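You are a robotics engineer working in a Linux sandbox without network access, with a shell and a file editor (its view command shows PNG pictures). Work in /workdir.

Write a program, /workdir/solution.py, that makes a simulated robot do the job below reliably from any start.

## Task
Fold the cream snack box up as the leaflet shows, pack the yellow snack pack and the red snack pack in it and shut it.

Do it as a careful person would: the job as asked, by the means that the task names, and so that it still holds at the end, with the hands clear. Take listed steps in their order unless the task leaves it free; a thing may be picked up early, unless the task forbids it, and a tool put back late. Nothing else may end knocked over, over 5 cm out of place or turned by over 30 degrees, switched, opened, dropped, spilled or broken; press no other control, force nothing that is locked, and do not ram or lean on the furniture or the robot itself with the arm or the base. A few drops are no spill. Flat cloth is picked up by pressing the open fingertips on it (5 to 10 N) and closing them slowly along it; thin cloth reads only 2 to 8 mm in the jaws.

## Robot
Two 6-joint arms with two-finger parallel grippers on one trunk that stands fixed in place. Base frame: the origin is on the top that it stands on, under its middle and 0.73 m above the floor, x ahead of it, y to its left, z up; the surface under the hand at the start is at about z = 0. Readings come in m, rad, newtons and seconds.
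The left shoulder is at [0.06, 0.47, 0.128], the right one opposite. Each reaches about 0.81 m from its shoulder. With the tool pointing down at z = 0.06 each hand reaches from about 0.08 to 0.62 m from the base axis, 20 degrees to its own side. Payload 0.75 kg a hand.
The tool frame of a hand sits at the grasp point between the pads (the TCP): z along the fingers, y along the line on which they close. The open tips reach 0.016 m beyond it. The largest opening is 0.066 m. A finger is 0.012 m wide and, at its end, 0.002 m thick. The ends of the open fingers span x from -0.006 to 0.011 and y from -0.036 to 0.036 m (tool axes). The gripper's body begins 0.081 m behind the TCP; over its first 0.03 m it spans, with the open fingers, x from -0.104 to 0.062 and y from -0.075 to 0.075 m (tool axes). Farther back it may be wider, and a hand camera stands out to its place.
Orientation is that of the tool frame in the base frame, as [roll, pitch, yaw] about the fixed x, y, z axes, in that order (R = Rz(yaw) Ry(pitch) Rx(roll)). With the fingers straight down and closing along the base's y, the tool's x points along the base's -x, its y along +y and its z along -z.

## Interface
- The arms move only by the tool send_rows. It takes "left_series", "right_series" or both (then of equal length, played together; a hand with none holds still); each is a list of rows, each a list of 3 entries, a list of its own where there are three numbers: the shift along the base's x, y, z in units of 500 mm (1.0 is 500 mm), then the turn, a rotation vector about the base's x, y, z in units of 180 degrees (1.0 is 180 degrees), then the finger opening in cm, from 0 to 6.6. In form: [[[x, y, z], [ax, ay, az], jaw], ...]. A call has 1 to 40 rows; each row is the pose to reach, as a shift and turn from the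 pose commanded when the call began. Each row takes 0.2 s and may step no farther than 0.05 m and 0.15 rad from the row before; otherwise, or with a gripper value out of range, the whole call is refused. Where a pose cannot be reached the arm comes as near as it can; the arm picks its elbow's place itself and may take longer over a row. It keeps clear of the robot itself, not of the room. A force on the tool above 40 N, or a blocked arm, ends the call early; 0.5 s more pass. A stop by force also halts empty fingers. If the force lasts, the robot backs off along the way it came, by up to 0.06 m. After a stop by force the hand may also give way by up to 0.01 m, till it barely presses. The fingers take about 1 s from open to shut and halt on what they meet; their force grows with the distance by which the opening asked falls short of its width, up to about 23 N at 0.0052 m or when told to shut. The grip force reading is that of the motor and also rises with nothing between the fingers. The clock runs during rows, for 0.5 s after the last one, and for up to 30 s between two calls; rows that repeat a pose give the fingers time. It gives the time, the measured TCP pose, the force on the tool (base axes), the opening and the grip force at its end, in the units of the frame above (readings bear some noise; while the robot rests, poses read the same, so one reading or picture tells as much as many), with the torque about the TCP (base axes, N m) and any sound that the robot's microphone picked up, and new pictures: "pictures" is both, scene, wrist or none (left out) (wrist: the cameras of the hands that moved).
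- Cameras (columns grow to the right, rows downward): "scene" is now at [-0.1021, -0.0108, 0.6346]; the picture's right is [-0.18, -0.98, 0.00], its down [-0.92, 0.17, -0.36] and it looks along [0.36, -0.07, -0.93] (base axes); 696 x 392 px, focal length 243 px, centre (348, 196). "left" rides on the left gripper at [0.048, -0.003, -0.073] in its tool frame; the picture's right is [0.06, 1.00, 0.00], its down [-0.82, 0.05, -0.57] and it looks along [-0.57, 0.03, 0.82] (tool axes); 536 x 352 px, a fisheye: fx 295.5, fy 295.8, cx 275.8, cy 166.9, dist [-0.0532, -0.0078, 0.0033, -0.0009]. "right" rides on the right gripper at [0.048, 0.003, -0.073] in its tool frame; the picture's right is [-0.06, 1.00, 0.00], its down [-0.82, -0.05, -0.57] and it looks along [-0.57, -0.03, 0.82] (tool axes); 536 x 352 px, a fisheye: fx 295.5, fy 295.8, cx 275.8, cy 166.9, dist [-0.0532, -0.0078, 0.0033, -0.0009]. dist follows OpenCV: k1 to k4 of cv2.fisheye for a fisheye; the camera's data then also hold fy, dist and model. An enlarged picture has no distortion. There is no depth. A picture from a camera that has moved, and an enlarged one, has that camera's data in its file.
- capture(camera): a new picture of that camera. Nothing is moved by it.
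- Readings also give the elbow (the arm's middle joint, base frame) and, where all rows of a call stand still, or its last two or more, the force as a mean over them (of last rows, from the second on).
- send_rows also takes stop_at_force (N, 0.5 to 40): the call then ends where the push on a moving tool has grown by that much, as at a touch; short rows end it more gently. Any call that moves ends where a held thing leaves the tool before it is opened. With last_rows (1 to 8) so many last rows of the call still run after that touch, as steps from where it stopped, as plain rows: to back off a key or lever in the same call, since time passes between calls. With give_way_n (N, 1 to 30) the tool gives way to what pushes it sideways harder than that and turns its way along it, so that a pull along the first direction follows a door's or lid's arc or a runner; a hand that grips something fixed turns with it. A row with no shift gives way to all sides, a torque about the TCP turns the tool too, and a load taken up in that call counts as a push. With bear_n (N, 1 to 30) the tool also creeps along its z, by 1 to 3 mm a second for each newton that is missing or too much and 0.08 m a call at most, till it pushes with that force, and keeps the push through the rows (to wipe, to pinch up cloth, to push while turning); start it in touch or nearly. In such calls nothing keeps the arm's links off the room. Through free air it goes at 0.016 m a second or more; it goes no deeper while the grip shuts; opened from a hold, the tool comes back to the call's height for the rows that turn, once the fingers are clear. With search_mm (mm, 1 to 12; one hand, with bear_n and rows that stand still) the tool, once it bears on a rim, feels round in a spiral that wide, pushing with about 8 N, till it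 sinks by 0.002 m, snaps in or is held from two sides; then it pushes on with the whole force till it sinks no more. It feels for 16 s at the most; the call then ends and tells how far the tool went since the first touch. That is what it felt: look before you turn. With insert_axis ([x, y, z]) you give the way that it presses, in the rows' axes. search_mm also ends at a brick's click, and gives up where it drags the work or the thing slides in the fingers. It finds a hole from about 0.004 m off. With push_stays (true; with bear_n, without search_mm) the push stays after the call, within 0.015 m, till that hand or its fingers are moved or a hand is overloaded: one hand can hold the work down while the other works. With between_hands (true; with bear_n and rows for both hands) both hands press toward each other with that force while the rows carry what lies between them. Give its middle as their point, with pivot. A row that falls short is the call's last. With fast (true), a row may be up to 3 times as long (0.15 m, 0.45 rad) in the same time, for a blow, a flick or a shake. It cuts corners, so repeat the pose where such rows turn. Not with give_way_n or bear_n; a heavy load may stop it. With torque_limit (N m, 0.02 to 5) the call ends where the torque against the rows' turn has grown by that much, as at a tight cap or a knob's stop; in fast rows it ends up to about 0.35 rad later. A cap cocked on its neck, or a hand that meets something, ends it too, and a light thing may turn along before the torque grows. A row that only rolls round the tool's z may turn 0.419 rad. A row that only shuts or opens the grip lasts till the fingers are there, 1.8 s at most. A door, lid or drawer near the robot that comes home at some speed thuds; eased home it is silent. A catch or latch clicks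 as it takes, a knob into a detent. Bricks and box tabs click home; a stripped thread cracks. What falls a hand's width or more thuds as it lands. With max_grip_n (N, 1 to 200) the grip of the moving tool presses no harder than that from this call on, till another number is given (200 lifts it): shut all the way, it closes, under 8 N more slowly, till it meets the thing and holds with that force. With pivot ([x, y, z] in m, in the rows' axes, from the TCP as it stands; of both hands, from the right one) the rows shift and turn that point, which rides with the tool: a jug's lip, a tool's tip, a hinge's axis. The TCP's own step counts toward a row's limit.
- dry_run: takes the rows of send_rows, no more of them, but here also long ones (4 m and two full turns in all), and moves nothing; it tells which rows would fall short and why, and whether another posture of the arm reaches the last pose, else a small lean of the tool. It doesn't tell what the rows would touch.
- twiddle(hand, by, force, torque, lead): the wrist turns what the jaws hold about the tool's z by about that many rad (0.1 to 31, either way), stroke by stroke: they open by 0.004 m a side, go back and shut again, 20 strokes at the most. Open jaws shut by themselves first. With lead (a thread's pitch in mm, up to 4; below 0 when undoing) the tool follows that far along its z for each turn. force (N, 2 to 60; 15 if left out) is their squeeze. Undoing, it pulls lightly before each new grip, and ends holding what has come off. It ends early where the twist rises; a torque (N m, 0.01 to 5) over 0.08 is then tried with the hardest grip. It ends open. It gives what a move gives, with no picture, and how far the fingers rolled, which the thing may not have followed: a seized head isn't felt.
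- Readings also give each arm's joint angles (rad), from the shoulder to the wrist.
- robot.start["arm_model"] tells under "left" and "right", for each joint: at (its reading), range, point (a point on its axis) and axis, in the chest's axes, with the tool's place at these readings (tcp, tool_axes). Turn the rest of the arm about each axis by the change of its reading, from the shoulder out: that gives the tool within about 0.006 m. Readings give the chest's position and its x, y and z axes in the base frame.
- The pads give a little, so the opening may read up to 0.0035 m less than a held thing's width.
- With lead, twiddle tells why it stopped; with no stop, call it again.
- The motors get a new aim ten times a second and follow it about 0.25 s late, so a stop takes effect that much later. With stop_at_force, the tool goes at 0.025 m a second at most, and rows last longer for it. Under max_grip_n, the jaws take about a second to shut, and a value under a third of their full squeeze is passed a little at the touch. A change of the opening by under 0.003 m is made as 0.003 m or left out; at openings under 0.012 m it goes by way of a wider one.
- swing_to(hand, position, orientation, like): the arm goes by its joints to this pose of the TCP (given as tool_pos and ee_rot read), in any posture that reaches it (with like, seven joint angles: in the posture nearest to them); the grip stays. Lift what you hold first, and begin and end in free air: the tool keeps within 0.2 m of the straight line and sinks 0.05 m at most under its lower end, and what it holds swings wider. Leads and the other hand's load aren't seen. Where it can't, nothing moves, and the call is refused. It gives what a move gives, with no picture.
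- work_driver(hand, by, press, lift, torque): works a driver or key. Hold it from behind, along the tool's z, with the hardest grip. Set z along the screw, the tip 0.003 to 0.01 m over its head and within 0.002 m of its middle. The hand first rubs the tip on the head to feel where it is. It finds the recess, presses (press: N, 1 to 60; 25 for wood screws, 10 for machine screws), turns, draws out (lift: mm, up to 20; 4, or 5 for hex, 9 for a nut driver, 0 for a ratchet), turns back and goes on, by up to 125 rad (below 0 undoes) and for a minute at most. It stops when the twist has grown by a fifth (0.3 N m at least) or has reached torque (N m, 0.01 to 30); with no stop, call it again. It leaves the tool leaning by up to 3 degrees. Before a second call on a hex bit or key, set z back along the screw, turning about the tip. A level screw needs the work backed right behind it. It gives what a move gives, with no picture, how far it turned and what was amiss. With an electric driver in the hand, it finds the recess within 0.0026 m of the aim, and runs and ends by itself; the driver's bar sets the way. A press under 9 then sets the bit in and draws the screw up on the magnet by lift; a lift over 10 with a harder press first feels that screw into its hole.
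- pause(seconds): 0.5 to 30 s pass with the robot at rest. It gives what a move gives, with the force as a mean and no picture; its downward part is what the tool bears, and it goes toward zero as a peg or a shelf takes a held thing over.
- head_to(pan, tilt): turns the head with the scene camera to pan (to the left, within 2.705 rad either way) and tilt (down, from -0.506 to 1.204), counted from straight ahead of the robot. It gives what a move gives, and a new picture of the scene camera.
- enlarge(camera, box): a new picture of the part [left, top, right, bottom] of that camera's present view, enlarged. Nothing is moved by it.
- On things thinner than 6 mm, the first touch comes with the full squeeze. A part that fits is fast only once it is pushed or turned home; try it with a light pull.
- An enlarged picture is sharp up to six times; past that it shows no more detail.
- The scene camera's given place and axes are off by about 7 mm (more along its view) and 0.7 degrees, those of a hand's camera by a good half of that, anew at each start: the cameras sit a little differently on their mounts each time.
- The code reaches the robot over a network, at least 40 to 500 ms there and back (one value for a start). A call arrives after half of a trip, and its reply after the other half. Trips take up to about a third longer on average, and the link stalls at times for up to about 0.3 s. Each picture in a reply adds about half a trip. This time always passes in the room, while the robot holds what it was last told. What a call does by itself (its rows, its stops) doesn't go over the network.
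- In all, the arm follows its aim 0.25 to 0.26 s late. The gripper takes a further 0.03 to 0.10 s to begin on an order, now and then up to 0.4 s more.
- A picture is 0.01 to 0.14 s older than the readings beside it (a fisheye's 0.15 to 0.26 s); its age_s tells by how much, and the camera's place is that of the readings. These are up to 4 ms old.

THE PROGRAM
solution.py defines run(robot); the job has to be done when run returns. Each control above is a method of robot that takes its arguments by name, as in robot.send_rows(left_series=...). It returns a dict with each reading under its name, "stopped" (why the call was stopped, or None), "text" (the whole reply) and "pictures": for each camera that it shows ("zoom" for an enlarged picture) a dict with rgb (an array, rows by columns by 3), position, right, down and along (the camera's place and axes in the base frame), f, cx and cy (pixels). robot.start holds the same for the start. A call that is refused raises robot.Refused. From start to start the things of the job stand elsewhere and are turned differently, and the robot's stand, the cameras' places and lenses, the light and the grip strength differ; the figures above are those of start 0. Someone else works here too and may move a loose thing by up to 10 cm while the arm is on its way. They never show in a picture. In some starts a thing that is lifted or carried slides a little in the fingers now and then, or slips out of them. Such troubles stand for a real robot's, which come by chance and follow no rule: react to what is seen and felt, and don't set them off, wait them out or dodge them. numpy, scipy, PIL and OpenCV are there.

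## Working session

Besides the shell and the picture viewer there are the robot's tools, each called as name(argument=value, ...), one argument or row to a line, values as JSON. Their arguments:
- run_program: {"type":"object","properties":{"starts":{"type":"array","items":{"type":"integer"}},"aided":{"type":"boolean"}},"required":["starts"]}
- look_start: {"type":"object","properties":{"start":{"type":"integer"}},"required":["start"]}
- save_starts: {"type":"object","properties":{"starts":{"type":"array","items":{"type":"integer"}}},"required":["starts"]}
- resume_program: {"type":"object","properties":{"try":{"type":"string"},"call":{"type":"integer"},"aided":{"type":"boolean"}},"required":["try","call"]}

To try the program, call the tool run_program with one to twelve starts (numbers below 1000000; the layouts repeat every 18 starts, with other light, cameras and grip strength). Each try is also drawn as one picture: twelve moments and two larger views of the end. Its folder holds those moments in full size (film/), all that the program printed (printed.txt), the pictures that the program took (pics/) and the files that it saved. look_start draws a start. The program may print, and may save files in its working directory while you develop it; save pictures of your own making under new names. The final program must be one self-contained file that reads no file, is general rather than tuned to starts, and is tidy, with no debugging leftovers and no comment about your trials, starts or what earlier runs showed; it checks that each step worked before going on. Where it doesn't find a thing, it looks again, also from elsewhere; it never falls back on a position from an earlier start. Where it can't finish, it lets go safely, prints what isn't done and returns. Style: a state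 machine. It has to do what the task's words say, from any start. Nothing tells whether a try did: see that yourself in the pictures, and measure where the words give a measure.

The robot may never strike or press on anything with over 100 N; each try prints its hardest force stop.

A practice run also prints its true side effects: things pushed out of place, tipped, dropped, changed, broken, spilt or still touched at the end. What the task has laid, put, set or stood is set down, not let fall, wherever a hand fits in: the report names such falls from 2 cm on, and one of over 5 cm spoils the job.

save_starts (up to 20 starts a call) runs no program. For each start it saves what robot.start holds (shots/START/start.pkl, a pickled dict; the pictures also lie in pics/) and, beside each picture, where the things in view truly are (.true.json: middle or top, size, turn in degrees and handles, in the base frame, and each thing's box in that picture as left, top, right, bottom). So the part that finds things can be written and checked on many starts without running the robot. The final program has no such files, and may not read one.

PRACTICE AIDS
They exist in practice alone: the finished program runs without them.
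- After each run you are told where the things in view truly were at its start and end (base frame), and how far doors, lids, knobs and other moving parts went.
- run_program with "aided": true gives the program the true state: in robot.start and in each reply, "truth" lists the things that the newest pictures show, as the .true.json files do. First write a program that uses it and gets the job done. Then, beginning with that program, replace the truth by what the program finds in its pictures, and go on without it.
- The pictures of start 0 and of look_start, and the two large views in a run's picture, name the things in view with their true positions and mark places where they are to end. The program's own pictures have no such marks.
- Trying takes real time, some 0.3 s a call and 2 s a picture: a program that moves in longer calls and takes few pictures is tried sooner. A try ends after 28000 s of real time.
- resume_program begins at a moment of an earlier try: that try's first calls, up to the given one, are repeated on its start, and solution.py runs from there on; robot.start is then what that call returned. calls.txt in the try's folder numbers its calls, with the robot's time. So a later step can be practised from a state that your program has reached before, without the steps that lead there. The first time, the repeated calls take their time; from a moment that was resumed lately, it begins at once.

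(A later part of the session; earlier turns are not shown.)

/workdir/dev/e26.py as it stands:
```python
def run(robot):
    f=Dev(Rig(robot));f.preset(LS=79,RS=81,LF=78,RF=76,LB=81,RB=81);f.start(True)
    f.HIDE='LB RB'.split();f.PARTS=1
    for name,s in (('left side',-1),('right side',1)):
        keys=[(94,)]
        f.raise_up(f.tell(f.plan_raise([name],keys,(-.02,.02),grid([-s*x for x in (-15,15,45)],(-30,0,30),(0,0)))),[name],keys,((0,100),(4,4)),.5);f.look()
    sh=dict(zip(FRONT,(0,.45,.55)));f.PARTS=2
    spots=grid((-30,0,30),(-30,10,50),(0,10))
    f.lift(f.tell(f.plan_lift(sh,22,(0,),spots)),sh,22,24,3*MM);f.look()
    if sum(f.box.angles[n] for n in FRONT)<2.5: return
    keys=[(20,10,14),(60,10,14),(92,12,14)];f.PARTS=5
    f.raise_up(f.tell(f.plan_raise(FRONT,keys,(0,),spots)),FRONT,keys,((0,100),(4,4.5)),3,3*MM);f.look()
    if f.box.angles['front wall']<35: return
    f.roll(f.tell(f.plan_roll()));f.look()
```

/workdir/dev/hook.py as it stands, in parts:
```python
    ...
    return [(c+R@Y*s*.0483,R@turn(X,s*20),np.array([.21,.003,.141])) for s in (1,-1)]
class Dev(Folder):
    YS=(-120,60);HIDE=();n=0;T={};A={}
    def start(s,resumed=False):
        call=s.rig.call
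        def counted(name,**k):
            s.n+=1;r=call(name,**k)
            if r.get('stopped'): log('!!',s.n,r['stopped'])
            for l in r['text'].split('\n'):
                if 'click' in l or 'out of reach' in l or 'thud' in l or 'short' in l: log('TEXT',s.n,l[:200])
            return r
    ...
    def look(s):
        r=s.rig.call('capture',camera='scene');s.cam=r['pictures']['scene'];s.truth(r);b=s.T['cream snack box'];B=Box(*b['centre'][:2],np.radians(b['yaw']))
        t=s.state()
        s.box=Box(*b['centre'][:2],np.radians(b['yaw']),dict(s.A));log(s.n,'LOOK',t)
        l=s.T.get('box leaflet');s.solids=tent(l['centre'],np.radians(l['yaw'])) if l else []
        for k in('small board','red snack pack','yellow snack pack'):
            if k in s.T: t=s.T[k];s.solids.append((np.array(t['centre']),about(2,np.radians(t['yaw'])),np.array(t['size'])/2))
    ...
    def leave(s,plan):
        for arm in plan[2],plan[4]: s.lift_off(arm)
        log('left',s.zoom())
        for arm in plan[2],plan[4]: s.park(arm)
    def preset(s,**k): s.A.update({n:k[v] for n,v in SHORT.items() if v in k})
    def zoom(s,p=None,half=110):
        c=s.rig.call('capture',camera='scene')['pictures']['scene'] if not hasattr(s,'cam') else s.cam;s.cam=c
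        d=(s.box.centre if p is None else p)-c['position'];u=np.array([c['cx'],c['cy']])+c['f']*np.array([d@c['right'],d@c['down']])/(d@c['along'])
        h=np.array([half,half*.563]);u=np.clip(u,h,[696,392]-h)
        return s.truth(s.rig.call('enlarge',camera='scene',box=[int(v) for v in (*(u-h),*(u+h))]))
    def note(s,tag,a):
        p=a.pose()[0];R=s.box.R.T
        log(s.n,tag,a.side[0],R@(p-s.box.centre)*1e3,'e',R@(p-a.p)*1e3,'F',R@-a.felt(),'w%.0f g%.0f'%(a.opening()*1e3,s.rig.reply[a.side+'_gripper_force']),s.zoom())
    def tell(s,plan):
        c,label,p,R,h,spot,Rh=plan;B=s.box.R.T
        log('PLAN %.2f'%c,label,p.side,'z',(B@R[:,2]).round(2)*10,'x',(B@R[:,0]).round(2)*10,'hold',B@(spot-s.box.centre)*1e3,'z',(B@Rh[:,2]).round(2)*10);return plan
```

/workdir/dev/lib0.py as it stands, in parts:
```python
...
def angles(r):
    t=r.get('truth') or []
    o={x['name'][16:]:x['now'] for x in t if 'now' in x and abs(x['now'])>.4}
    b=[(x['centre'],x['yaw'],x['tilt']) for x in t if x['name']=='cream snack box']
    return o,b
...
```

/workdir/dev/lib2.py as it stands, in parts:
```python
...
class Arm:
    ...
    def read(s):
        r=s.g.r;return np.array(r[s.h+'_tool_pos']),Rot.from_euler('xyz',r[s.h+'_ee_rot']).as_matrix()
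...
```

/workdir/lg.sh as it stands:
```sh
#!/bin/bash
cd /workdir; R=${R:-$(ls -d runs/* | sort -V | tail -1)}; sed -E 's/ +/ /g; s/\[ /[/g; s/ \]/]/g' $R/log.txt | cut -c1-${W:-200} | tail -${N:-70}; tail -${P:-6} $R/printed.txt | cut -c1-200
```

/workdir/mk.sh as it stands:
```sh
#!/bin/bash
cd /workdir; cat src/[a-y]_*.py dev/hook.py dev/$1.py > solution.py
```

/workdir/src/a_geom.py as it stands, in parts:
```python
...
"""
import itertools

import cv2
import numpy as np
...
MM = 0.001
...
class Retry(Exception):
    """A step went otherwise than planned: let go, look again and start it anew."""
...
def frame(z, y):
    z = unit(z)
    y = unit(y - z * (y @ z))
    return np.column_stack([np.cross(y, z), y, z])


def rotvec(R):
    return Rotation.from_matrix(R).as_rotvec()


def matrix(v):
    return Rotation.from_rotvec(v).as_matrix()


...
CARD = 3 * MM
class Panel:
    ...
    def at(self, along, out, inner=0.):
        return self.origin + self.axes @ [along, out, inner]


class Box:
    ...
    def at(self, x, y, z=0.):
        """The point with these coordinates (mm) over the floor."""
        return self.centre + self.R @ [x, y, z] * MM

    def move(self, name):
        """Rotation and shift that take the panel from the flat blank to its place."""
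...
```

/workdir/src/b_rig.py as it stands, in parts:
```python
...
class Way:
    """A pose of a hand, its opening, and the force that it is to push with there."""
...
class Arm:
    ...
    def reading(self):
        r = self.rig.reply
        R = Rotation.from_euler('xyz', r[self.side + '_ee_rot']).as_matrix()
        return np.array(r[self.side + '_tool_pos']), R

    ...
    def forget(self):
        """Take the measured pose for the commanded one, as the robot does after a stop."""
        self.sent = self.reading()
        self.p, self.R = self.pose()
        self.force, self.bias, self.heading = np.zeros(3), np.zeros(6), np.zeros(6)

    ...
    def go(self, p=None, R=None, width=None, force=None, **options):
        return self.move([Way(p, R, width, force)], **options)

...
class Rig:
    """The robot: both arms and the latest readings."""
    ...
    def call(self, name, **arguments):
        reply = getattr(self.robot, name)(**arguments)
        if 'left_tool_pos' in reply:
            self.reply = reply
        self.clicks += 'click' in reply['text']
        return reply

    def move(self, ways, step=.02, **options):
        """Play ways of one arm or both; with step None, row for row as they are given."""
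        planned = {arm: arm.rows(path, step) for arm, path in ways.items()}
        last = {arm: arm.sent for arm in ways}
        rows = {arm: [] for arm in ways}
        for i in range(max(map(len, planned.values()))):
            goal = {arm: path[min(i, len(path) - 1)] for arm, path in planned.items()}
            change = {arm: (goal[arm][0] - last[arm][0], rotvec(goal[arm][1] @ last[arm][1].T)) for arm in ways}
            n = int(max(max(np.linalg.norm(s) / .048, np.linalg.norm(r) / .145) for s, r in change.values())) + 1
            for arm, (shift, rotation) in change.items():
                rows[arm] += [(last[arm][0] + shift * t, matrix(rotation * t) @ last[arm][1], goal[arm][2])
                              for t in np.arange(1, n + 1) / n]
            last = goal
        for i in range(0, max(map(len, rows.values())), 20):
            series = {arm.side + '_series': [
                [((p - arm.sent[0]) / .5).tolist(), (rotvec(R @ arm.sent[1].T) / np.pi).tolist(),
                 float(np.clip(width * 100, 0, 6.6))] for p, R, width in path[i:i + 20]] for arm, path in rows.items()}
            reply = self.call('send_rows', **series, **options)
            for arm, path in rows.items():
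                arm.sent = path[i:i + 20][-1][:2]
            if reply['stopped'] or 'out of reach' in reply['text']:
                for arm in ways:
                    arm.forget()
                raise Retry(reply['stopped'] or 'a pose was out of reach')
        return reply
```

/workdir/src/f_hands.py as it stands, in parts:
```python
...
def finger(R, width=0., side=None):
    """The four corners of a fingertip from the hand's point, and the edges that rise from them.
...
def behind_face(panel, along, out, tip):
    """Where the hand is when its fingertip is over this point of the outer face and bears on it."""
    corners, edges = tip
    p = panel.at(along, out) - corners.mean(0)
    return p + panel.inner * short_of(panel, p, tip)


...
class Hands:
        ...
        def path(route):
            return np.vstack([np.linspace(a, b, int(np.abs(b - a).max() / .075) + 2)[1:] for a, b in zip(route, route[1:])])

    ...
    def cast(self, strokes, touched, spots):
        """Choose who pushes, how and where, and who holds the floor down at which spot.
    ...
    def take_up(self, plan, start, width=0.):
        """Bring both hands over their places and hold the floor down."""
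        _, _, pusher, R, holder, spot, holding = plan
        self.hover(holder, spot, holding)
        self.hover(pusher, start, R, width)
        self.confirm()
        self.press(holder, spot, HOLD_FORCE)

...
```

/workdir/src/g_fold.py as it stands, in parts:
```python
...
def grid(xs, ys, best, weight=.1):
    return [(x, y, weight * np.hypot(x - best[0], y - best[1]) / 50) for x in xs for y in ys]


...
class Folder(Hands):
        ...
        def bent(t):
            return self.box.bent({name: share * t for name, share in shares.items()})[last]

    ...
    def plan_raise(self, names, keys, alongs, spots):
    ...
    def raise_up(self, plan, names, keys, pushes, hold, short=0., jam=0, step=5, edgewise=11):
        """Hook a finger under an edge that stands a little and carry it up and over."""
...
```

```bash
cd /workdir; cat > dev/e31.py <<'E'
def run(robot):
    f=Dev(Rig(robot));f.preset(LS=90,RS=90,LF=90,RF=90,LB=88,RB=86,F=90,T=80,I=99);f.start(True)
    f.HIDE='LB RB LF RF LS RS F T I'.split()
    names=['back wall','lid','lid flap'];keys=[(15,17,1),(50,22,2),(92,24,2),(92,45,2)]
    plan=f.tell(f.plan_raise(names,keys,(0,-.04,.04),grid((-30,0,30),(-50,-10),(0,-10))))
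    f.PARTS=12
    f.raise_up(plan,names,keys,((0,100),(1.5,2)),3,short=.004,step=2,edgewise=9);f.look()
E
./mk.sh e31
```

```text
(no output)
```

resume_program(
  try="053_start6",
  call=490,
  aided=true,
)

```text
start 6: the program ran to its end; ended at 1024 s after 50 calls; force stops 0; side effects: none; picture: runs/054_start6/film.png
truly, at the start (base frame, m): cream snack box middle [0.135, -0.14, 0.002], turned -180.0 degrees; yellow snack pack middle [0.164, 0.227, 0.02], turned -94.0 degrees; cream snack box inside top [0.135, -0.142, 0.003], turned -180.0 degrees; red snack pack middle [0.16, 0.133, 0.02], turned -90.0 degrees; box leaflet middle [0.461, -0.215, 0.133], turned -86.0 degrees; cream snack box left side middle [0.255, -0.139, 0.002], turned to 0.0 degrees (shut 90.0, open 0.0); cream snack box left back ear middle [0.255, -0.251, 0.002], turned to 0.0 degrees (shut 90.0, open 0.0); cream snack box left front ear middle [0.254, -0.027, 0.002], turned to -0.0 degrees (shut 90.0, open 0.0); small board middle [0.162, 0.18, 0.005], turned -92.0 degrees; cream snack box back wall middle [0.135, -0.252, 0.002], turned to -0.0 degrees (shut 90.0, open 0.0); cream snack box front wall middle [0.135, -0.028, 0.002], turned to -0.0 degrees (shut 90.0, open 0.0); cream snack box inner wall middle [0.134, 0.03, 0.002], turned to -0.0 degrees (shut 90.0, open 0.0); cream snack box left lid wing middle [0.245, -0.362, 0.002], turned to 0.0 degrees (shut 90.0, open 0.0); cream snack box wall top middle [0.135, 0.001, 0.002], turned to -0.0 degrees (shut 90.0, open 0.0); cream snack box lid middle [0.136, -0.359, 0.002], turned to 0.0 degrees (shut 90.0, open 0.0); cream snack box right side middle [0.015, -0.14, 0.002], turned to 0.0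 degrees (shut 90.0, open 0.0)
truly, at the end (base frame, m): cream snack box middle [0.229, -0.062, 0.002], turned -179.0 degrees; yellow snack pack middle [0.164, 0.227, 0.02], turned -94.0 degrees; cream snack box inside top [0.229, -0.064, 0.003], turned -179.0 degrees; red snack pack middle [0.16, 0.133, 0.02], turned -90.0 degrees; cream snack box lid flap middle [0.233, -0.384, 0.014], turned to 0.7 degrees (shut 90.0, open 0.0); box leaflet middle [0.461, -0.215, 0.133], turned -86.0 degrees; cream snack box left lid wing middle [0.341, -0.283, 0.008], turned to 0.7 degrees (shut 90.0, open 0.0); cream snack box lid middle [0.232, -0.281, 0.007], turned to 3.9 degrees (shut 90.0, open 0.0); cream snack box left back ear middle [0.295, -0.146, 0.027], turned to 88.0 degrees (shut 90.0, open 0.0); cream snack box right lid wing middle [0.122, -0.286, 0.007], turned to 0.5 degrees (shut 90.0, open 0.0)
truly, parts that move: cream snack box left side turns from 90 (shut) to 0 (open) degrees: 0 at the start, 0 to 89.6 on the way, 89.6 at the end; cream snack box left back ear turns from 90 (shut) to 0 (open) degrees: 0 at the start, 0 to 88.3 on the way, 88 at the end; cream snack box left front ear turns from 90 (shut) to 0 (open) degrees: -0 at the start, -0 to -0 on the way, -0 at the end; cream snack box back wall turns from 90 (shut) to 0 (open) degrees: -0 at the start, -0 to 11.3 on the way, -0 at the end; cream snack box front wall turns from 90 (shut) to 0 (open) degrees: -0 at the start, -0 to 89.6 on the way, 89.5 at the end; cream snack box inner wall turns from 90 (shut) to 0 (open) degrees: -0 at the start, -0 to 99.4 on the way, 99.4 at the end; cream snack box left lid wing turns from 90 (shut) to 0 (open) degrees: 0 at the start, 0 to 0.7 on the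 way, 0.7 at the end; cream snack box wall top turns from 90 (shut) to 0 (open) degrees: -0 at the start, -0 to 79.7 on the way, 79.7 at the end
```

```bash
cd /workdir; N=30 ./lg.sh
```

```text
1 LOOK LS90 RS90 LF90 RF90 LB88 RB86 F90 T80 I99 P0.5 LW0.7 RW0.6 @229,-66,2 -180/0
6 LOOK LS90 RS90 LF90 RF90 LB88 RB86 F90 T80 I99 P0.5 LW0.7 RW0.6 @229,-66,2 -180/0
PLAN 0.66 0.04 right z [3.1 -2.6 -9.1] x [9.5 0.9 3.] hold [-30. -10. 3.] z [0.8 4.9 -8.7]
13 hooked r [45.6 316.9 8.8] e [-0.1 -2.5 0.9] F [-1.1 -3.9 -6.8] w50 g1 P0.4 LW0.7 RW0.6 @229,-64,2 -180/0
15 raise[5, 6, 0] r [45.8 312.3 52.8] e [0.1 -0.2 0.5] F [-1.5 -5.8 0.6] w51 g3 B4.7 L6.6 P0.4 LW0.7 RW0.5 @229,-64,2 -180/0
17 raise[10, 12, 0] r [45.8 300.7 94.9] e [0.1 0.3 -0.2] F [-0.9 -5.1 1.3] w51 g3 B9.5 L12 P2.0 LW0.7 RW0.5 @229,-64,2 -180/0
19 raise[16, 17, 1] r [46.1 279.2 135.5] e [0.4 -1.2 -0.1] F [0.9 -4.3 0.8] w51 g1 B11 L23 P3.1 LW0.7 RW0.5 @229,-64,2 -180/0
21 raise[26, 18, 1] r [47. 248.8 173.6] e [1.3 -2.4 -0.7] F [-1.1 -1.2 1.] w50 g0 L3.5 P0.7 LW0.7 RW0.6 @229,-64,2 -180/0
23 raise[36, 20, 1] r [47.9 211.8 201.3] e [2.2 -1.1 -0.3] F [-1.3 -1. 1.6] w50 g0 L3.5 P0.7 RW0.6 @229,-64,2 -180/0
25 raise[46, 21, 1] r [45.3 168.6 219.7] e [-0.4 -0.8 -1.4] F [-1.4 -0.5 0.6] w50 g0 L3.5 LW0.7 RW0.6 @229,-64,2 -180/0
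27 raise[57, 22, 2] r [46.9 125.2 234.6] e [1.2 -0.2 -0.3] F [-1.1 -2. 1.4] w50 g0 L3.5 LW0.7 @229,-64,2 -180/0
29 raise[68, 22, 2] r [47.2 78.9 242.5] e [1.5 -0.9 0.] F [-1. -1.7 1.6] w50 g0 L3.5 LW0.7 @229,-64,2 -180/0
31 raise[79, 23, 2] r [45.2 33.1 241.3] e [-0.5 -0.4 0.4] F [-0.7 -1.3 1.3] w50 g0 L3.5 LW0.7 @229,-64,2 -180/0
33 raise[90, 23, 2] r [44.3 -12.3 229.7] e [-1.4 -0.8 -0.6] F [-0.6 -1.8 0.6] w50 g0 L3.5 LW0.7 @229,-64,2 -180/0
35 raise[92, 33, 2] r [45.6 -44.5 211.5] e [-0.1 0.9 -0.4] F [-1.5 -2.7 1.7] w50 g0 L3.5 LW0.7 @229,-64,2 -180/0
37 raise[92, 45, 2] r [44.3 -72.9 185.8] e [-1.4 0.4 -1.8] F [-1.4 -3.4 1.6] w50 g0 L3.5 LW0.7 @229,-64,2 -180/0
39 held r [44.3 -73.7 185.9] e [-1.4 -0.4 -1.6] F [-0.7 -3.1 1.7] w50 g0 L3.5 LW0.7 @229,-64,2 -180/0
left L3.9 LW0.7 @229,-62,2 -179/0
50 LOOK L3.9 P0.7 LW0.7 RW0.5 @229,-62,2 -179/0
```

```bash
cd /workdir; sed -i 's/short=.004,step=2,edgewise=9/short=.002,step=3,edgewise=4/; s/keys=\[(15,17,1),(50,22,2),(92,24,2),(92,45,2)\]/keys=[(15,17,1),(50,22,1),(92,24,1),(92,45,1)]/; s/f.PARTS=12/f.PARTS=8/' dev/e31.py; ./mk.sh e31; tail -1 runs/054_start6/calls.txt
```

```text
540 1024.1 s capture
```

resume_program(
  try="054_start6",
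  call=540,
  aided=true,
)

```text
start 6: the program ran to its end; ended at 1078 s after 40 calls; force stops 0; side effects: none; picture: runs/055_start6/film.png
truly, at the start (base frame, m): cream snack box middle [0.135, -0.14, 0.002], turned -180.0 degrees; yellow snack pack middle [0.164, 0.227, 0.02], turned -94.0 degrees; cream snack box inside top [0.135, -0.142, 0.003], turned -180.0 degrees; red snack pack middle [0.16, 0.133, 0.02], turned -90.0 degrees; box leaflet middle [0.461, -0.215, 0.133], turned -86.0 degrees; cream snack box left side middle [0.255, -0.139, 0.002], turned to 0.0 degrees (shut 90.0, open 0.0); cream snack box left back ear middle [0.255, -0.251, 0.002], turned to 0.0 degrees (shut 90.0, open 0.0); cream snack box left front ear middle [0.254, -0.027, 0.002], turned to -0.0 degrees (shut 90.0, open 0.0); small board middle [0.162, 0.18, 0.005], turned -92.0 degrees; cream snack box back wall middle [0.135, -0.252, 0.002], turned to -0.0 degrees (shut 90.0, open 0.0); cream snack box front wall middle [0.135, -0.028, 0.002], turned to -0.0 degrees (shut 90.0, open 0.0); cream snack box inner wall middle [0.134, 0.03, 0.002], turned to -0.0 degrees (shut 90.0, open 0.0); cream snack box left lid wing middle [0.245, -0.362, 0.002], turned to 0.0 degrees (shut 90.0, open 0.0); cream snack box wall top middle [0.135, 0.001, 0.002], turned to -0.0 degrees (shut 90.0, open 0.0); cream snack box lid middle [0.136, -0.359, 0.002], turned to 0.0 degrees (shut 90.0, open 0.0); cream snack box right side middle [0.015, -0.14, 0.002], turned to 0.0 degrees (shut 90.0, open 0.0)
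truly, at the end (base frame, m): cream snack box middle [0.228, -0.059, 0.002], turned -179.0 degrees; yellow snack pack middle [0.164, 0.227, 0.02], turned -94.0 degrees; cream snack box inside top [0.228, -0.06, 0.003], turned -179.0 degrees; red snack pack middle [0.16, 0.133, 0.02], turned -90.0 degrees; cream snack box lid flap middle [0.233, -0.266, 0.2], turned to 1.5 degrees (shut 90.0, open 0.0); cream snack box left lid wing middle [0.341, -0.219, 0.112], turned to 0.7 degrees (shut 90.0, open 0.0); box leaflet middle [0.461, -0.215, 0.133], turned -86.0 degrees; cream snack box lid middle [0.232, -0.22, 0.108], turned to 21.0 degrees (shut 90.0, open 0.0); cream snack box right lid wing middle [0.122, -0.224, 0.112], turned to 0.5 degrees (shut 90.0, open 0.0); cream snack box left back ear middle [0.296, -0.141, 0.027], turned to 88.6 degrees (shut 90.0, open 0.0)
truly, parts that move: cream snack box left side turns from 90 (shut) to 0 (open) degrees: 0 at the start, 0 to 89.6 on the way, 89.6 at the end; cream snack box left back ear turns from 90 (shut) to 0 (open) degrees: 0 at the start, 0 to 90 on the way, 88.6 at the end; cream snack box left front ear turns from 90 (shut) to 0 (open) degrees: -0 at the start, -0 to 89.6 on the way, 89.6 at the end; cream snack box back wall turns from 90 (shut) to 0 (open) degrees: -0 at the start, -0 to 90.5 on the way, 42 at the end; cream snack box front wall turns from 90 (shut) to 0 (open) degrees: -0 at the start, -0 to 89.6 on the way, 89.5 at the end; cream snack box inner wall turns from 90 (shut) to 0 (open) degrees: -0 at the start, -0 to 99.4 on the way, 99.3 at the end; cream snack box left lid wing turns from 90 (shut) to 0 (open) degrees: 0 at the start, 0 to 0.7 on the way, 0.7 at the end; cream snack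 box wall top turns from 90 (shut) to 0 (open) degrees: -0 at the start, -0 to 79.7 on the way, 79.7 at the end
```

```bash
cd /workdir; N=30 ./lg.sh
```

```text
1 LOOK LS90 RS90 LF90 RF90 LB88 RB86 F90 T80 I99 L3.9 P0.7 LW0.7 RW0.5 @229,-62,2 -179/0
6 LOOK LS90 RS90 LF90 RF90 LB88 RB86 F90 T80 I99 L3.9 P0.7 LW0.7 RW0.5 @229,-62,2 -179/0
PLAN 0.58 0.04 right z [3.1 -2.6 -9.1] x [9.5 0.9 3.] hold [-30. -10. 3.] z [0.9 4.9 -8.7]
11 hooked r [44.3 322. 9.2] e [-1.4 -0.7 -0.4] F [1.1 -0.5 -1.8] w50 g0 L4.0 P0.7 RW0.5 @229,-60,2 -179/0
13 raise[7, 10, 0] r [45.8 301.1 65.5] e [0.1 -2. 0.2] F [-1. -1.1 2.9] w50 g1 B5.1 L14 P0.7 RW0.5 @229,-60,2 -179/0
15 raise[17, 17, 1] r [46.4 272.2 128.5] e [0.7 -2.5 0.7] F [0.6 -0.7 2.6] w50 g0 B14 L22 P1.7 RW0.5 @229,-60,2 -179/0
17 raise[32, 19, 1] r [46.7 227.5 184.4] e [1. 0.2 0.7] F [-1.4 -1.3 1.2] w50 g0 B26 L26 P2.4 RW0.5 @229,-60,2 -179/0
19 raise[47, 21, 1] r [46.7 167.1 222.3] e [1. 1. -0.6] F [-1.7 -1.6 1.9] w50 g1 B39 L31 P2.5 RW0.5 @229,-60,2 -179/0
21 raise[64, 22, 1] r [46.2 98.8 243.3] e [0.5 0.6 0.2] F [-0.9 -2.7 1.1] w50 g0 B56 L30 P2.4 RW0.5 @229,-60,2 -179/0
23 raise[80, 23, 1] r [45.3 26.3 242.9] e [-0.4 -0.4 0.4] F [-1.2 -2.5 0.8] w50 g0 B74 L30 P2.4 RW0.5 @229,-60,2 -179/0
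25 raise[92, 29, 1] r [44.9 -33.9 222.] e [-0.8 0.5 -0.] F [-1.5 -3. 0.9] w50 g0 B90 L29 P2.4 LW0.7 @229,-60,2 -179/0
27 raise[92, 45, 1] r [45.1 -74.3 189.] e [-0.6 0.2 -0.7] F [-2.4 -4.2 1.1] w50 g0 B90 L45 P2.3 LW0.7 @229,-60,2 -179/0
29 held r [45. -75.1 188.7] e [-0.7 -0.6 -1.] F [-0.3 -2.2 0.6] w50 g0 B90 L46 P2.3 LW0.7 @229,-60,2 -179/0
left B42 L21 P1.5 LW0.7 @228,-59,2 -179/0
40 LOOK B42 L21 P1.5 LW0.7 RW0.5 @228,-59,2 -179/0
```

```bash
cd /workdir; cat > src/h_lid.py <<'E'


# ---------------------------------------------------------------- the lid's wings and flap

LID = ['back wall', 'lid', 'lid flap', 'left lid wing', 'right lid wing']


def endwise(outward, normal, end, tilts, best):
    """A family of orientations with the jaws on either face, pointing at a crease or tilted towards its end."""
    ways = np.array(list(itertools.product((1, -1), tilts)), float)
    tools = np.array([frame(-outward * np.cos(t) - end * np.sin(t), normal * flip)
                      for flip, t in zip(ways[:, 0], np.radians(ways[:, 1]))])
    return lambda arm: (tools, .15 * np.abs(np.abs(ways[:, 1]) - best) / 15)


class Lidder(Folder):
    def reaches(self, name):
        """From which end a flap of the lid is taken, at which tilts, and where along its crease."""
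        if name == 'lid flap':
            return self.box[name].along, (-40, -20, 0, 20, 40), 0, (0., -.04, .04)
        sign = np.sign(self.box[name].along @ self.box['lid'].out)
        return self.box['lid'].out, (20, 35, 50), 35, (sign * .04, sign * .01)

    def swung(self, name, angle):
        """The box with a flap at this angle, and the turn that takes the flap there."""
        box = self.box.bent({name: angle})
        return box, box[name].axes @ self.box[name].axes.T

    def plan_twist(self, name, angle):
        panel = self.box[name]
        end, tilts, best, alongs = self.reaches(name)
        states = [self.swung(name, t) for t in np.linspace(self.box.angles[name], angle, 4)]
        strokes = [(along, [(panel.at(along, .055) + end * .02, self.box, np.eye(3))]
                    + [(box[name].at(along, .016), box, R) for box, R in states],
                    endwise(panel.out, panel.inner, end, tilts, best), .02) for along in alongs]
        return self.cast(strokes, LID, grid((-50, 0, 50), (-50, 0, 40), (0, 0), .05))

    def twist(self, plan, name, angle):
        """Take a flap between the fingers and turn it about its crease."""
        _, along, pusher, R, *_ = plan

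        def way(t, width, back=0.):
            box, rotation = self.swung(name, t)
            return Way(box[name].at(along, .014) - rotation @ R[:, 2] * back, rotation @ R, width)

        now = self.box.angles[name]
        self.take_up(plan, way(now, 0, .06).p, .04)
        pusher.move([way(now, .04, .06), way(now, .04), way(now, .006)])
        self.note('taken', pusher)
        for part in np.array_split(np.linspace(now, angle, 25), self.PARTS):
            pusher.move([way(t, .006) for t in part], step=None)
            self.note('twist%d' % part[-1], pusher)
        self.rig.call('pause', seconds=4)
        rest = .6 * (angle - 20)
        pusher.move([way(t, .006) for t in np.linspace(angle, rest, 8)] + [way(rest, .03), way(rest, .03, .06)])
        self.leave(plan)

    def plan_crimp(self, name, angle):
        flat = self.box.bent({name: 0})[name]
        end, tilts, best, alongs = self.reaches(name)
        states = [self.box.bent({name: t}) for t in np.linspace(self.box.angles[name], angle, 4)]
        strokes = [(along, [(flat.at(along, .07, .015), self.box)]
                    + [(box[name].at(along, .034) - flat.inner * ((box[name].at(0, .034) - flat.origin) @ flat.inner) / 2, box)
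                       for box in states], endwise(flat.out, flat.inner, end, tilts, best), .036) for along in alongs]
        return self.cast(strokes, LID, grid((-50, 0, 50), (-50, 0, 40), (0, 40), .1))

    def crimp(self, plan, name, angle):
        """Push a standing flap over with one finger and pinch it against the lid."""
        _, along, pusher, R, *_ = plan
        lid, ways = self.box['lid'], []
        for t in np.linspace(self.box.angles[name], angle, 21):
            panel, width = self.box.bent({name: t})[name], .04
            for _ in range(3):
                p = behind_face(panel, along, .035, finger(R, width, lid.inner))
                width = 2 * (p - lid.origin) @ lid.inner / 2 + width / 2 + CARD / 2
            ways.append(Way(p, R, width + np.interp(t, (60, 100), (.006, 0)), panel.inner * np.interp(t, (60, 90, 120, 150), (2, 5, 4, 0))))
        start = ways[0].p - self.box[name].inner * 10 * MM + self.box.bent({name: 0})[name].out * 20 * MM
        self.take_up(plan, start, .05)
        pusher.go(start)
        for part in np.array_split(np.arange(len(ways)), self.PARTS):
            pusher.move([ways[i] for i in part], step=None)
            self.note('crimp%d w%d' % (np.linspace(self.box.angles[name], angle, 21)[part[-1]], ways[part[-1]].width * 1e3), pusher)
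        self.rig.call('pause', seconds=4)
        self.note('held', pusher)
        pusher.go(width=.064)
        pusher.go(pusher.p - R[:, 2] * .05 + self.box.bent({name: 0})[name].out * .03 + lid.inner * .012)
        self.leave(plan)
E
sed -i 's/^class Dev(Folder)/class Dev(Lidder)/' dev/hook.py
cat > dev/e32.py <<'E'
def run(robot):
    f=Dev(Rig(robot));f.preset(LS=90,RS=90,LF=90,RF=90,LB=88,RB=86,F=90,T=80,I=99,B=42,L=21);f.start(True)
    f.HIDE='LB RB LF RF LS RS F T I'.split();f.PARTS=5
    for name in 'right lid wing','left lid wing':
        f.twist(f.tell(f.plan_twist(name,115)),name,115);f.look()
        f.crimp(f.tell(f.plan_crimp(name,160)),name,160);f.look()
E
sed -i 's/d=(s.box.centre if p is None else p)/d=(s.box.at(0,s.ZY,s.ZY*.6) if p is None else p)/; s/YS=(-120,60);/ZY=0;/' dev/hook.py; sed -i 's/f.PARTS=5/f.PARTS=5;f.ZY=130/' dev/e32.py
./mk.sh e32; tail -1 runs/055_start6/calls.txt
```

```text
580 1078.2 s capture
```

resume_program(
  try="055_start6",
  call=580,
  aided=true,
)

```text
start 6: the program crashed; ended at 1119 s after 25 calls; force stops 0; side effects: order box is still touched; order box right dust is still touched; picture: runs/056_start6/film.png
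truly, at the start (base frame, m): cream snack box middle [0.135, -0.14, 0.002], turned -180.0 degrees; yellow snack pack middle [0.164, 0.227, 0.02], turned -94.0 degrees; cream snack box inside top [0.135, -0.142, 0.003], turned -180.0 degrees; red snack pack middle [0.16, 0.133, 0.02], turned -90.0 degrees; box leaflet middle [0.461, -0.215, 0.133], turned -86.0 degrees; cream snack box left side middle [0.255, -0.139, 0.002], turned to 0.0 degrees (shut 90.0, open 0.0); cream snack box left back ear middle [0.255, -0.251, 0.002], turned to 0.0 degrees (shut 90.0, open 0.0); cream snack box left front ear middle [0.254, -0.027, 0.002], turned to -0.0 degrees (shut 90.0, open 0.0); small board middle [0.162, 0.18, 0.005], turned -92.0 degrees; cream snack box back wall middle [0.135, -0.252, 0.002], turned to -0.0 degrees (shut 90.0, open 0.0); cream snack box front wall middle [0.135, -0.028, 0.002], turned to -0.0 degrees (shut 90.0, open 0.0); cream snack box inner wall middle [0.134, 0.03, 0.002], turned to -0.0 degrees (shut 90.0, open 0.0); cream snack box left lid wing middle [0.245, -0.362, 0.002], turned to 0.0 degrees (shut 90.0, open 0.0); cream snack box wall top middle [0.135, 0.001, 0.002], turned to -0.0 degrees (shut 90.0, open 0.0); cream snack box lid middle [0.136, -0.359, 0.002], turned to 0.0 degrees (shut 90.0, open 0.0); cream snack box right side middle [0.015, -0.14, 0.002], turned to 0.0 degrees (shut 90.0, open 0.0)
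truly, at the end (base frame, m): cream snack box middle [0.228, -0.059, 0.002], turned -179.0 degrees; yellow snack pack middle [0.164, 0.227, 0.02], turned -94.0 degrees; red snack pack middle [0.16, 0.133, 0.02], turned -90.0 degrees; cream snack box right lid wing middle [0.141, -0.206, 0.121], turned to 85.2 degrees (shut 90.0, open 0.0); cream snack box inner wall middle [0.227, 0.021, 0.029], turned to 99.3 degrees (shut 90.0, open 0.0); cream snack box front wall middle [0.226, 0.028, 0.027], turned to 89.5 degrees (shut 90.0, open 0.0); cream snack box wall top middle [0.226, 0.025, 0.053], turned to 79.8 degrees (shut 90.0, open 0.0); cream snack box left side middle [0.323, -0.057, 0.027], turned to 89.5 degrees (shut 90.0, open 0.0); cream snack box right side middle [0.135, -0.061, 0.027], turned to 90.6 degrees (shut 90.0, open 0.0); cream snack box right front ear middle [0.162, 0.023, 0.027], turned to 89.6 degrees (shut 90.0, open 0.0); cream snack box lid middle [0.232, -0.22, 0.109], turned to 20.3 degrees (shut 90.0, open 0.0); cream snack box lid flap middle [0.233, -0.266, 0.2], turned to 1.4 degrees (shut 90.0, open 0.0); cream snack box left back ear middle [0.296, -0.141, 0.027], turned to 88.6 degrees (shut 90.0, open 0.0); cream snack box back wall middle [0.231, -0.164, 0.019], turned to 42.6 degrees (shut 90.0, open 0.0); cream snack box right back ear middle [0.165, -0.145, 0.027], turned to 87.2 degrees (shut 90.0, open 0.0); cream snack box left lid wing middle [0.342, -0.219, 0.112], turned to 0.7 degrees (shut 90.0, open 0.0)
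truly, parts that move: cream snack box left side turns from 90 (shut) to 0 (open) degrees: 0 at the start, 0 to 89.6 on the way, 89.5 at the end; cream snack box left back ear turns from 90 (shut) to 0 (open) degrees: 0 at the start, 0 to 90 on the way, 88.6 at the end; cream snack box left front ear turns from 90 (shut) to 0 (open) degrees: -0 at the start, -0 to 89.6 on the way, 89.6 at the end; cream snack box back wall turns from 90 (shut) to 0 (open) degrees: -0 at the start, -0 to 90.5 on the way, 42.6 at the end; cream snack box front wall turns from 90 (shut) to 0 (open) degrees: -0 at the start, -0 to 89.5 on the way, 89.5 at the end; cream snack box inner wall turns from 90 (shut) to 0 (open) degrees: -0 at the start, -0 to 99.4 on the way, 99.3 at the end; cream snack box left lid wing turns from 90 (shut) to 0 (open) degrees: 0 at the start, 0 to 0.7 on the way, 0.7 at the end; cream snack box wall top turns from 90 (shut) to 0 (open) degrees: -0 at the start, -0 to 79.8 on the way, 79.8 at the end
Traceback (most recent call last):
  File "solution.py", line 1008, in run
    f.twist(f.tell(f.plan_twist(name,115)),name,115);f.look()
    ~~~~~~~^^^^^^^^^^^^^^^^^^^^^^^^^^^^^^^^^^^^^^^^^
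  File "solution.py", line 907, in twist
    pusher.move([way(t, .006) for t in np.linspace(angle, rest, 8)] + [way(rest, .03), way(rest, .03, .06)])
    ~~~~~~~~~~~^^^^^^^^^^^^^^^^^^^^^^^^^^^^^^^^^^^^^^^^^^^^^^^^^^^^^^^^^^^^^^^^^^^^^^^^^^^^^^^^^^^^^^^^^^^^^
  File "solution.py", line 269, in move
    return self.rig.move({self: ways}, **options)
           ~~~~~~~~~~~~~^^^^^^^^^^^^^^^^^^^^^^^^^
  File "solution.py", line 326, in move
    raise Retry(reply['stopped'] or 'a pose was out of reach')
<run_path>.Retry: stopped in row 6 (right hand): the held thing left the tool; the commanded pose is now the measured one
```

```bash
cd /workdir; N=50 ./lg.sh
```

```text
1 LOOK LS90 RS90 LF90 RF90 LB89 RB86 F90 T80 I99 B42 L21 P1.5 LW0.7 RW0.5 @228,-59,2 -179/0
6 LOOK LS90 RS90 LF90 RF90 LB89 RB86 F90 T80 I99 B42 L21 P1.5 LW0.7 RW0.5 @228,-59,2 -179/0
PLAN 0.02 -0.04 right z [-8.2 -2.5 -5.1] x [-5.7 3.8 7.3] hold [0. 0. 3.] z [1.8 1.9 -9.7]
12 taken r [105.3 180.2 144.1] e [1.8 0.7 0.2] F [-0.8 1.2 -0.6] w6 g0 B42 L21 P1.5 RW0.5 @228,-59,1 -179/0
14 twist19 r [104.6 176.6 145.7] e [1.9 1.2 -0.2] F [-1.1 -1.8 -0.1] w5 g4 B43 L21 P1.4 RW8.5 @228,-59,1 -179/0
16 twist43 r [101.7 170.9 148.1] e [2.1 -0.1 -0.1] F [0.1 -1.4 0.6] w5 g10 B42 L21 P1.4 RW36 @228,-59,1 -179/0
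18 twist67 r [98.4 167.7 149.5] e [3.4 -0.4 -0.1] F [-2.9 -2.9 0.5] w8 g4 B43 L21 P1.4 RW54 @228,-59,1 -179/0
20 twist91 r [92.8 167.3 150.4] e [3.6 0.2 0.2] F [-3.1 -1.5 1.9] w7 g3 B42 L21 P1.4 RW79 @228,-59,2 -179/0
22 twist115 r [86.7 167.6 150.3] e [3.1 -0.7 0.8] F [-2.1 -2.4 0.5] w7 g3 B42 L21 P1.4 RW103 @228,-59,1 -179/0
!! 25 stopped in row 6 (right hand): the held thing left the tool; the commanded pose is now the measured one
  File "solution.py", line 269, in move
    return self.rig.move({self: ways}, **options)
           ~~~~~~~~~~~~~^^^^^^^^^^^^^^^^^^^^^^^^^
  File "solution.py", line 326, in move
    raise Retry(reply['stopped'] or 'a pose was out of reach')
<run_path>.Retry: stopped in row 6 (right hand): the held thing left the tool; the commanded pose is now the measured one
```

```bash
cd /workdir; python - <<'E'
s=open('src/h_lid.py').read()
s=s.replace('''        pusher.move([way(t, .006) for t in np.linspace(angle, rest, 8)] + [way(rest, .03), way(rest, .03, .06)])''','''        pusher.go(width=.016)
        pusher.move([way(t, .016) for t in np.linspace(angle, rest, 8)] + [way(rest, .03), way(rest, .03, .06)])''')
open('src/h_lid.py','w').write(s)
E
sed -i 's/115/125/g' dev/e32.py; ./mk.sh e32
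```

```text
(no output)
```

resume_program(
  try="055_start6",
  call=580,
  aided=true,
)

```text
start 6: the program crashed; ended at 1107 s after 16 calls; force stops 0; side effects: order box is still touched; order box right dust is still touched; picture: runs/057_start6/film.png
truly, at the start (base frame, m): cream snack box middle [0.135, -0.14, 0.002], turned -180.0 degrees; yellow snack pack middle [0.164, 0.227, 0.02], turned -94.0 degrees; cream snack box inside top [0.135, -0.142, 0.003], turned -180.0 degrees; red snack pack middle [0.16, 0.133, 0.02], turned -90.0 degrees; box leaflet middle [0.461, -0.215, 0.133], turned -86.0 degrees; cream snack box left side middle [0.255, -0.139, 0.002], turned to 0.0 degrees (shut 90.0, open 0.0); cream snack box left back ear middle [0.255, -0.251, 0.002], turned to 0.0 degrees (shut 90.0, open 0.0); cream snack box left front ear middle [0.254, -0.027, 0.002], turned to -0.0 degrees (shut 90.0, open 0.0); small board middle [0.162, 0.18, 0.005], turned -92.0 degrees; cream snack box back wall middle [0.135, -0.252, 0.002], turned to -0.0 degrees (shut 90.0, open 0.0); cream snack box front wall middle [0.135, -0.028, 0.002], turned to -0.0 degrees (shut 90.0, open 0.0); cream snack box inner wall middle [0.134, 0.03, 0.002], turned to -0.0 degrees (shut 90.0, open 0.0); cream snack box left lid wing middle [0.245, -0.362, 0.002], turned to 0.0 degrees (shut 90.0, open 0.0); cream snack box wall top middle [0.135, 0.001, 0.002], turned to -0.0 degrees (shut 90.0, open 0.0); cream snack box lid middle [0.136, -0.359, 0.002], turned to 0.0 degrees (shut 90.0, open 0.0); cream snack box right side middle [0.015, -0.14, 0.002], turned to 0.0 degrees (shut 90.0, open 0.0)
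truly, at the end (base frame, m): cream snack box middle [0.228, -0.059, 0.002], turned -179.0 degrees; yellow snack pack middle [0.164, 0.227, 0.02], turned -94.0 degrees; cream snack box inside top [0.228, -0.061, 0.003], turned -179.0 degrees; red snack pack middle [0.16, 0.133, 0.02], turned -90.0 degrees; cream snack box right lid wing middle [0.123, -0.218, 0.114], turned to 11.4 degrees (shut 90.0, open 0.0); cream snack box inner wall middle [0.226, 0.021, 0.029], turned to 99.3 degrees (shut 90.0, open 0.0); cream snack box front wall middle [0.226, 0.028, 0.027], turned to 89.5 degrees (shut 90.0, open 0.0); cream snack box wall top middle [0.226, 0.025, 0.053], turned to 79.7 degrees (shut 90.0, open 0.0); cream snack box left side middle [0.322, -0.057, 0.027], turned to 89.5 degrees (shut 90.0, open 0.0); cream snack box right side middle [0.134, -0.061, 0.027], turned to 90.6 degrees (shut 90.0, open 0.0); cream snack box left back ear middle [0.296, -0.141, 0.027], turned to 88.6 degrees (shut 90.0, open 0.0); cream snack box back wall middle [0.23, -0.164, 0.019], turned to 43.0 degrees (shut 90.0, open 0.0); cream snack box right back ear middle [0.165, -0.145, 0.027], turned to 87.2 degrees (shut 90.0, open 0.0); cream snack box lid middle [0.232, -0.218, 0.11], turned to 21.2 degrees (shut 90.0, open 0.0); cream snack box lid flap middle [0.232, -0.262, 0.202], turned to 1.4 degrees (shut 90.0, open 0.0); cream snack box left lid wing middle [0.341, -0.217, 0.113], turned to 0.7 degrees (shut 90.0, open 0.0)
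truly, parts that move: cream snack box left side turns from 90 (shut) to 0 (open) degrees: 0 at the start, 0 to 89.6 on the way, 89.5 at the end; cream snack box left back ear turns from 90 (shut) to 0 (open) degrees: 0 at the start, 0 to 88.6 on the way, 88.6 at the end; cream snack box left front ear turns from 90 (shut) to 0 (open) degrees: -0 at the start, -0 to 89.6 on the way, 89.6 at the end; cream snack box back wall turns from 90 (shut) to 0 (open) degrees: -0 at the start, -0 to 43.2 on the way, 43 at the end; cream snack box front wall turns from 90 (shut) to 0 (open) degrees: -0 at the start, -0 to 89.5 on the way, 89.5 at the end; cream snack box inner wall turns from 90 (shut) to 0 (open) degrees: -0 at the start, -0 to 99.3 on the way, 99.3 at the end; cream snack box left lid wing turns from 90 (shut) to 0 (open) degrees: 0 at the start, 0 to 0.7 on the way, 0.7 at the end; cream snack box wall top turns from 90 (shut) to 0 (open) degrees: -0 at the start, -0 to 79.7 on the way, 79.7 at the end
Traceback (most recent call last):
  File "solution.py", line 1009, in run
    f.twist(f.tell(f.plan_twist(name,125)),name,125);f.look()
    ~~~~~~~^^^^^^^^^^^^^^^^^^^^^^^^^^^^^^^^^^^^^^^^^
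  File "solution.py", line 903, in twist
    pusher.move([way(t, .006) for t in part], step=None)
    ~~~~~~~~~~~^^^^^^^^^^^^^^^^^^^^^^^^^^^^^^^^^^^^^^^^^
  File "solution.py", line 269, in move
    return self.rig.move({self: ways}, **options)
           ~~~~~~~~~~~~~^^^^^^^^^^^^^^^^^^^^^^^^^
  File "solution.py", line 326, in move
    raise Retry(reply['stopped'] or 'a pose was out of reach')
<run_path>.Retry: stopped in row 1 (right hand): the held thing left the tool; the commanded pose is now the measured one
```

```bash
cd /workdir; N=50 ./lg.sh
```

```text
1 LOOK LS90 RS90 LF90 RF90 LB89 RB86 F90 T80 I99 B42 L21 P1.5 LW0.7 RW0.5 @228,-59,2 -179/0
6 LOOK LS90 RS90 LF90 RF90 LB89 RB86 F90 T80 I99 B42 L21 P1.5 LW0.7 RW0.5 @228,-59,2 -179/0
PLAN 0.03 -0.04 right z [-8.2 -2.5 -5.1] x [-5.7 3.8 7.3] hold [0. 0. 3.] z [0.6 2.5 -9.7]
12 taken r [105. 180. 143.9] e [1.5 0.5 0.] F [-0.7 -0.7 -1.2] w6 g0 B42 L21 P1.5 RW0.5 @228,-59,1 -179/0
14 twist21 r [104.4 176.1 146.1] e [1.8 1. 0.] F [0.9 -1.3 -0.1] w7 g3 B43 L21 P1.4 RW8.9 @228,-59,1 -179/0
!! 16 stopped in row 1 (right hand): the held thing left the tool; the commanded pose is now the measured one
  File "solution.py", line 269, in move
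    return self.rig.move({self: ways}, **options)
           ~~~~~~~~~~~~~^^^^^^^^^^^^^^^^^^^^^^^^^
  File "solution.py", line 326, in move
    raise Retry(reply['stopped'] or 'a pose was out of reach')
<run_path>.Retry: stopped in row 1 (right hand): the held thing left the tool; the commanded pose is now the measured one
```

```bash
cd /workdir; python - <<'E'
s=open('src/b_rig.py').read()
a=s.index("    def move(self, ways, step=.02, **options):")
s=s[:a]+'''    def move(self, ways, step=.02, carrying=False, **options):
        """Play ways of one arm or both; with step None, row for row as they are given.

        Card that leaves the fingers stops the robot too; that counts only while `carrying`.
        """
        planned = {arm: arm.rows(path, step) for arm, path in ways.items()}
        goals = [{arm: path[min(i, len(path) - 1)] for arm, path in planned.items()}
                 for i in range(max(map(len, planned.values())))]
        for _ in range(len(goals) + 20):
            rows = self.short_steps(goals)
            batch, goals = rows[:20], rows[20:]
            reply = self.call('send_rows', **options, **{arm.side + '_series': [
                [((p - arm.sent[0]) / .5).tolist(), (rotvec(R @ arm.sent[1].T) / np.pi).tolist(),
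                 float(np.clip(width * 100, 0, 6.6))] for p, R, width in (row[arm] for row in batch)] for arm in ways})
            stop = reply['stopped'] or ('a pose was out of reach' if 'out of reach' in reply['text'] else '')
            for arm in ways:
                arm.sent = arm.reading() if stop else batch[-1][arm][:2]
            if 'left the tool' in stop and not carrying:
                row = re.search(r'row (\\d+)', stop)
                goals = batch[min(int(row[1]) if row else 0, len(batch) - 1):] + goals
            elif stop:
                break
            elif not goals:
                return reply
        for arm in ways:
            arm.forget()
        raise Retry(stop)

    @staticmethod
    def short_steps(goals):
        rows, last = [], {arm: arm.sent for arm in goals[0]}
        for goal in goals:
            change = {arm: (p - last[arm][0], rotvec(R @ last[arm][1].T)) for arm, (p, R, _) in goal.items()}
            n = int(max(max(np.linalg.norm(s) / .048, np.linalg.norm(r) / .145) for s, r in change.values())) + 1
            rows += [{arm: (last[arm][0] + shift * t, matrix(rotation * t) @ last[arm][1], goal[arm][2])
                      for arm, (shift, rotation) in change.items()} for t in np.arange(1, n + 1) / n]
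            last = goal
        return rows
'''
open('src/b_rig.py','w').write(s)
s=open('src/a_geom.py').read().replace("import itertools\n","import itertools\nimport re\n");open('src/a_geom.py','w').write(s)
E
./mk.sh e32
```

```text
(no output)
```

resume_program(
  try="055_start6",
  call=580,
  aided=true,
)

```text
start 6: the program crashed; ended at 1216 s after 72 calls; force stops 0; side effects: none; picture: runs/058_start6/film.png
truly, at the start (base frame, m): cream snack box middle [0.135, -0.14, 0.002], turned -180.0 degrees; yellow snack pack middle [0.164, 0.227, 0.02], turned -94.0 degrees; cream snack box inside top [0.135, -0.142, 0.003], turned -180.0 degrees; red snack pack middle [0.16, 0.133, 0.02], turned -90.0 degrees; box leaflet middle [0.461, -0.215, 0.133], turned -86.0 degrees; cream snack box left side middle [0.255, -0.139, 0.002], turned to 0.0 degrees (shut 90.0, open 0.0); cream snack box left back ear middle [0.255, -0.251, 0.002], turned to 0.0 degrees (shut 90.0, open 0.0); cream snack box left front ear middle [0.254, -0.027, 0.002], turned to -0.0 degrees (shut 90.0, open 0.0); small board middle [0.162, 0.18, 0.005], turned -92.0 degrees; cream snack box back wall middle [0.135, -0.252, 0.002], turned to -0.0 degrees (shut 90.0, open 0.0); cream snack box front wall middle [0.135, -0.028, 0.002], turned to -0.0 degrees (shut 90.0, open 0.0); cream snack box inner wall middle [0.134, 0.03, 0.002], turned to -0.0 degrees (shut 90.0, open 0.0); cream snack box left lid wing middle [0.245, -0.362, 0.002], turned to 0.0 degrees (shut 90.0, open 0.0); cream snack box wall top middle [0.135, 0.001, 0.002], turned to -0.0 degrees (shut 90.0, open 0.0); cream snack box lid middle [0.136, -0.359, 0.002], turned to 0.0 degrees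 (shut 90.0, open 0.0); cream snack box right side middle [0.015, -0.14, 0.002], turned to 0.0 degrees (shut 90.0, open 0.0)
truly, at the end (base frame, m): cream snack box middle [0.23, -0.059, 0.002], turned -178.0 degrees; yellow snack pack middle [0.164, 0.227, 0.02], turned -94.0 degrees; cream snack box inside top [0.23, -0.061, 0.003], turned -178.0 degrees; red snack pack middle [0.16, 0.133, 0.02], turned -90.0 degrees; cream snack box right side middle [0.136, -0.062, 0.027], turned to 90.5 degrees (shut 90.0, open 0.0); cream snack box right back ear middle [0.168, -0.146, 0.027], turned to 87.1 degrees (shut 90.0, open 0.0); cream snack box wall top middle [0.226, 0.025, 0.053], turned to 79.8 degrees (shut 90.0, open 0.0); cream snack box inner wall middle [0.227, 0.021, 0.029], turned to 99.3 degrees (shut 90.0, open 0.0); cream snack box front wall middle [0.226, 0.028, 0.027], turned to 89.5 degrees (shut 90.0, open 0.0); cream snack box back wall middle [0.234, -0.165, 0.019], turned to 41.6 degrees (shut 90.0, open 0.0); cream snack box right lid wing middle [0.137, -0.21, 0.119], turned to 65.0 degrees (shut 90.0, open 0.0); cream snack box left side middle [0.324, -0.055, 0.027], turned to 89.5 degrees (shut 90.0, open 0.0); cream snack box lid middle [0.236, -0.221, 0.108], turned to 20.9 degrees (shut 90.0, open 0.0); cream snack box left lid wing middle [0.345, -0.218, 0.111], turned to 0.7 degrees (shut 90.0, open 0.0); cream snack box lid flap middle [0.238, -0.268, 0.199], turned to 1.1 degrees (shut 90.0, open 0.0); small board middle [0.162, 0.18, 0.005], turned -92.0 degrees
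truly, parts that move: cream snack box left side turns from 90 (shut) to 0 (open) degrees: 0 at the start, 0 to 89.6 on the way, 89.5 at the end; cream snack box left back ear turns from 90 (shut) to 0 (open) degrees: 0 at the start, 0 to 88.6 on the way, 88.6 at the end; cream snack box left front ear turns from 90 (shut) to 0 (open) degrees: -0 at the start, -0 to 89.6 on the way, 89.6 at the end; cream snack box back wall turns from 90 (shut) to 0 (open) degrees: -0 at the start, -0 to 61.7 on the way, 41.6 at the end; cream snack box front wall turns from 90 (shut) to 0 (open) degrees: -0 at the start, -0 to 89.5 on the way, 89.5 at the end; cream snack box inner wall turns from 90 (shut) to 0 (open) degrees: -0 at the start, -0 to 99.3 on the way, 99.3 at the end; cream snack box left lid wing turns from 90 (shut) to 0 (open) degrees: 0 at the start, 0 to 0.7 on the way, 0.7 at the end; cream snack box wall top turns from 90 (shut) to 0 (open) degrees: -0 at the start, -0 to 79.8 on the way, 79.8 at the end
Traceback (most recent call last):
  File "solution.py", line 1023, in run
    f.twist(f.tell(f.plan_twist(name,125)),name,125);f.look()
    ~~~~~~~^^^^^^^^^^^^^^^^^^^^^^^^^^^^^^^^^^^^^^^^^
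  File "solution.py", line 913, in twist
    self.take_up(plan, way(now, 0, .06).p, .04)
    ~~~~~~~~~~~~^^^^^^^^^^^^^^^^^^^^^^^^^^^^^^^
  File "solution.py", line 609, in take_up
    self.hover(pusher, start, R, width)
    ~~~~~~~~~~^^^^^^^^^^^^^^^^^^^^^^^^^
  File "solution.py", line 558, in hover
    self.travel(arm, arm.joints_for(p + Z * height, R), width)
    ~~~~~~~~~~~^^^^^^^^^^^^^^^^^^^^^^^^^^^^^^^^^^^^^^^^^^^^^^^
  File "solution.py", line 555, in travel
    arm.move([Way(*arm.pose_at(q), width, np.zeros(3)) for q in path(min(routes, key=cost))], step=None)
    ~~~~~~~~^^^^^^^^^^^^^^^^^^^^^^^^^^^^^^^^^^^^^^^^^^^^^^^^^^^^^^^^^^^^^^^^^^^^^^^^^^^^^^^^^^^^^^^^^^^^
  File "solution.py", line 270, in move
    return self.rig.move({self: ways}, **options)
           ~~~~~~~~~~~~~^^^^^^^^^^^^^^^^^^^^^^^^^
  File "solution.py", line 330, in move
    raise Retry(stop)
<run_path>.Retry: a pose was out of reach
```

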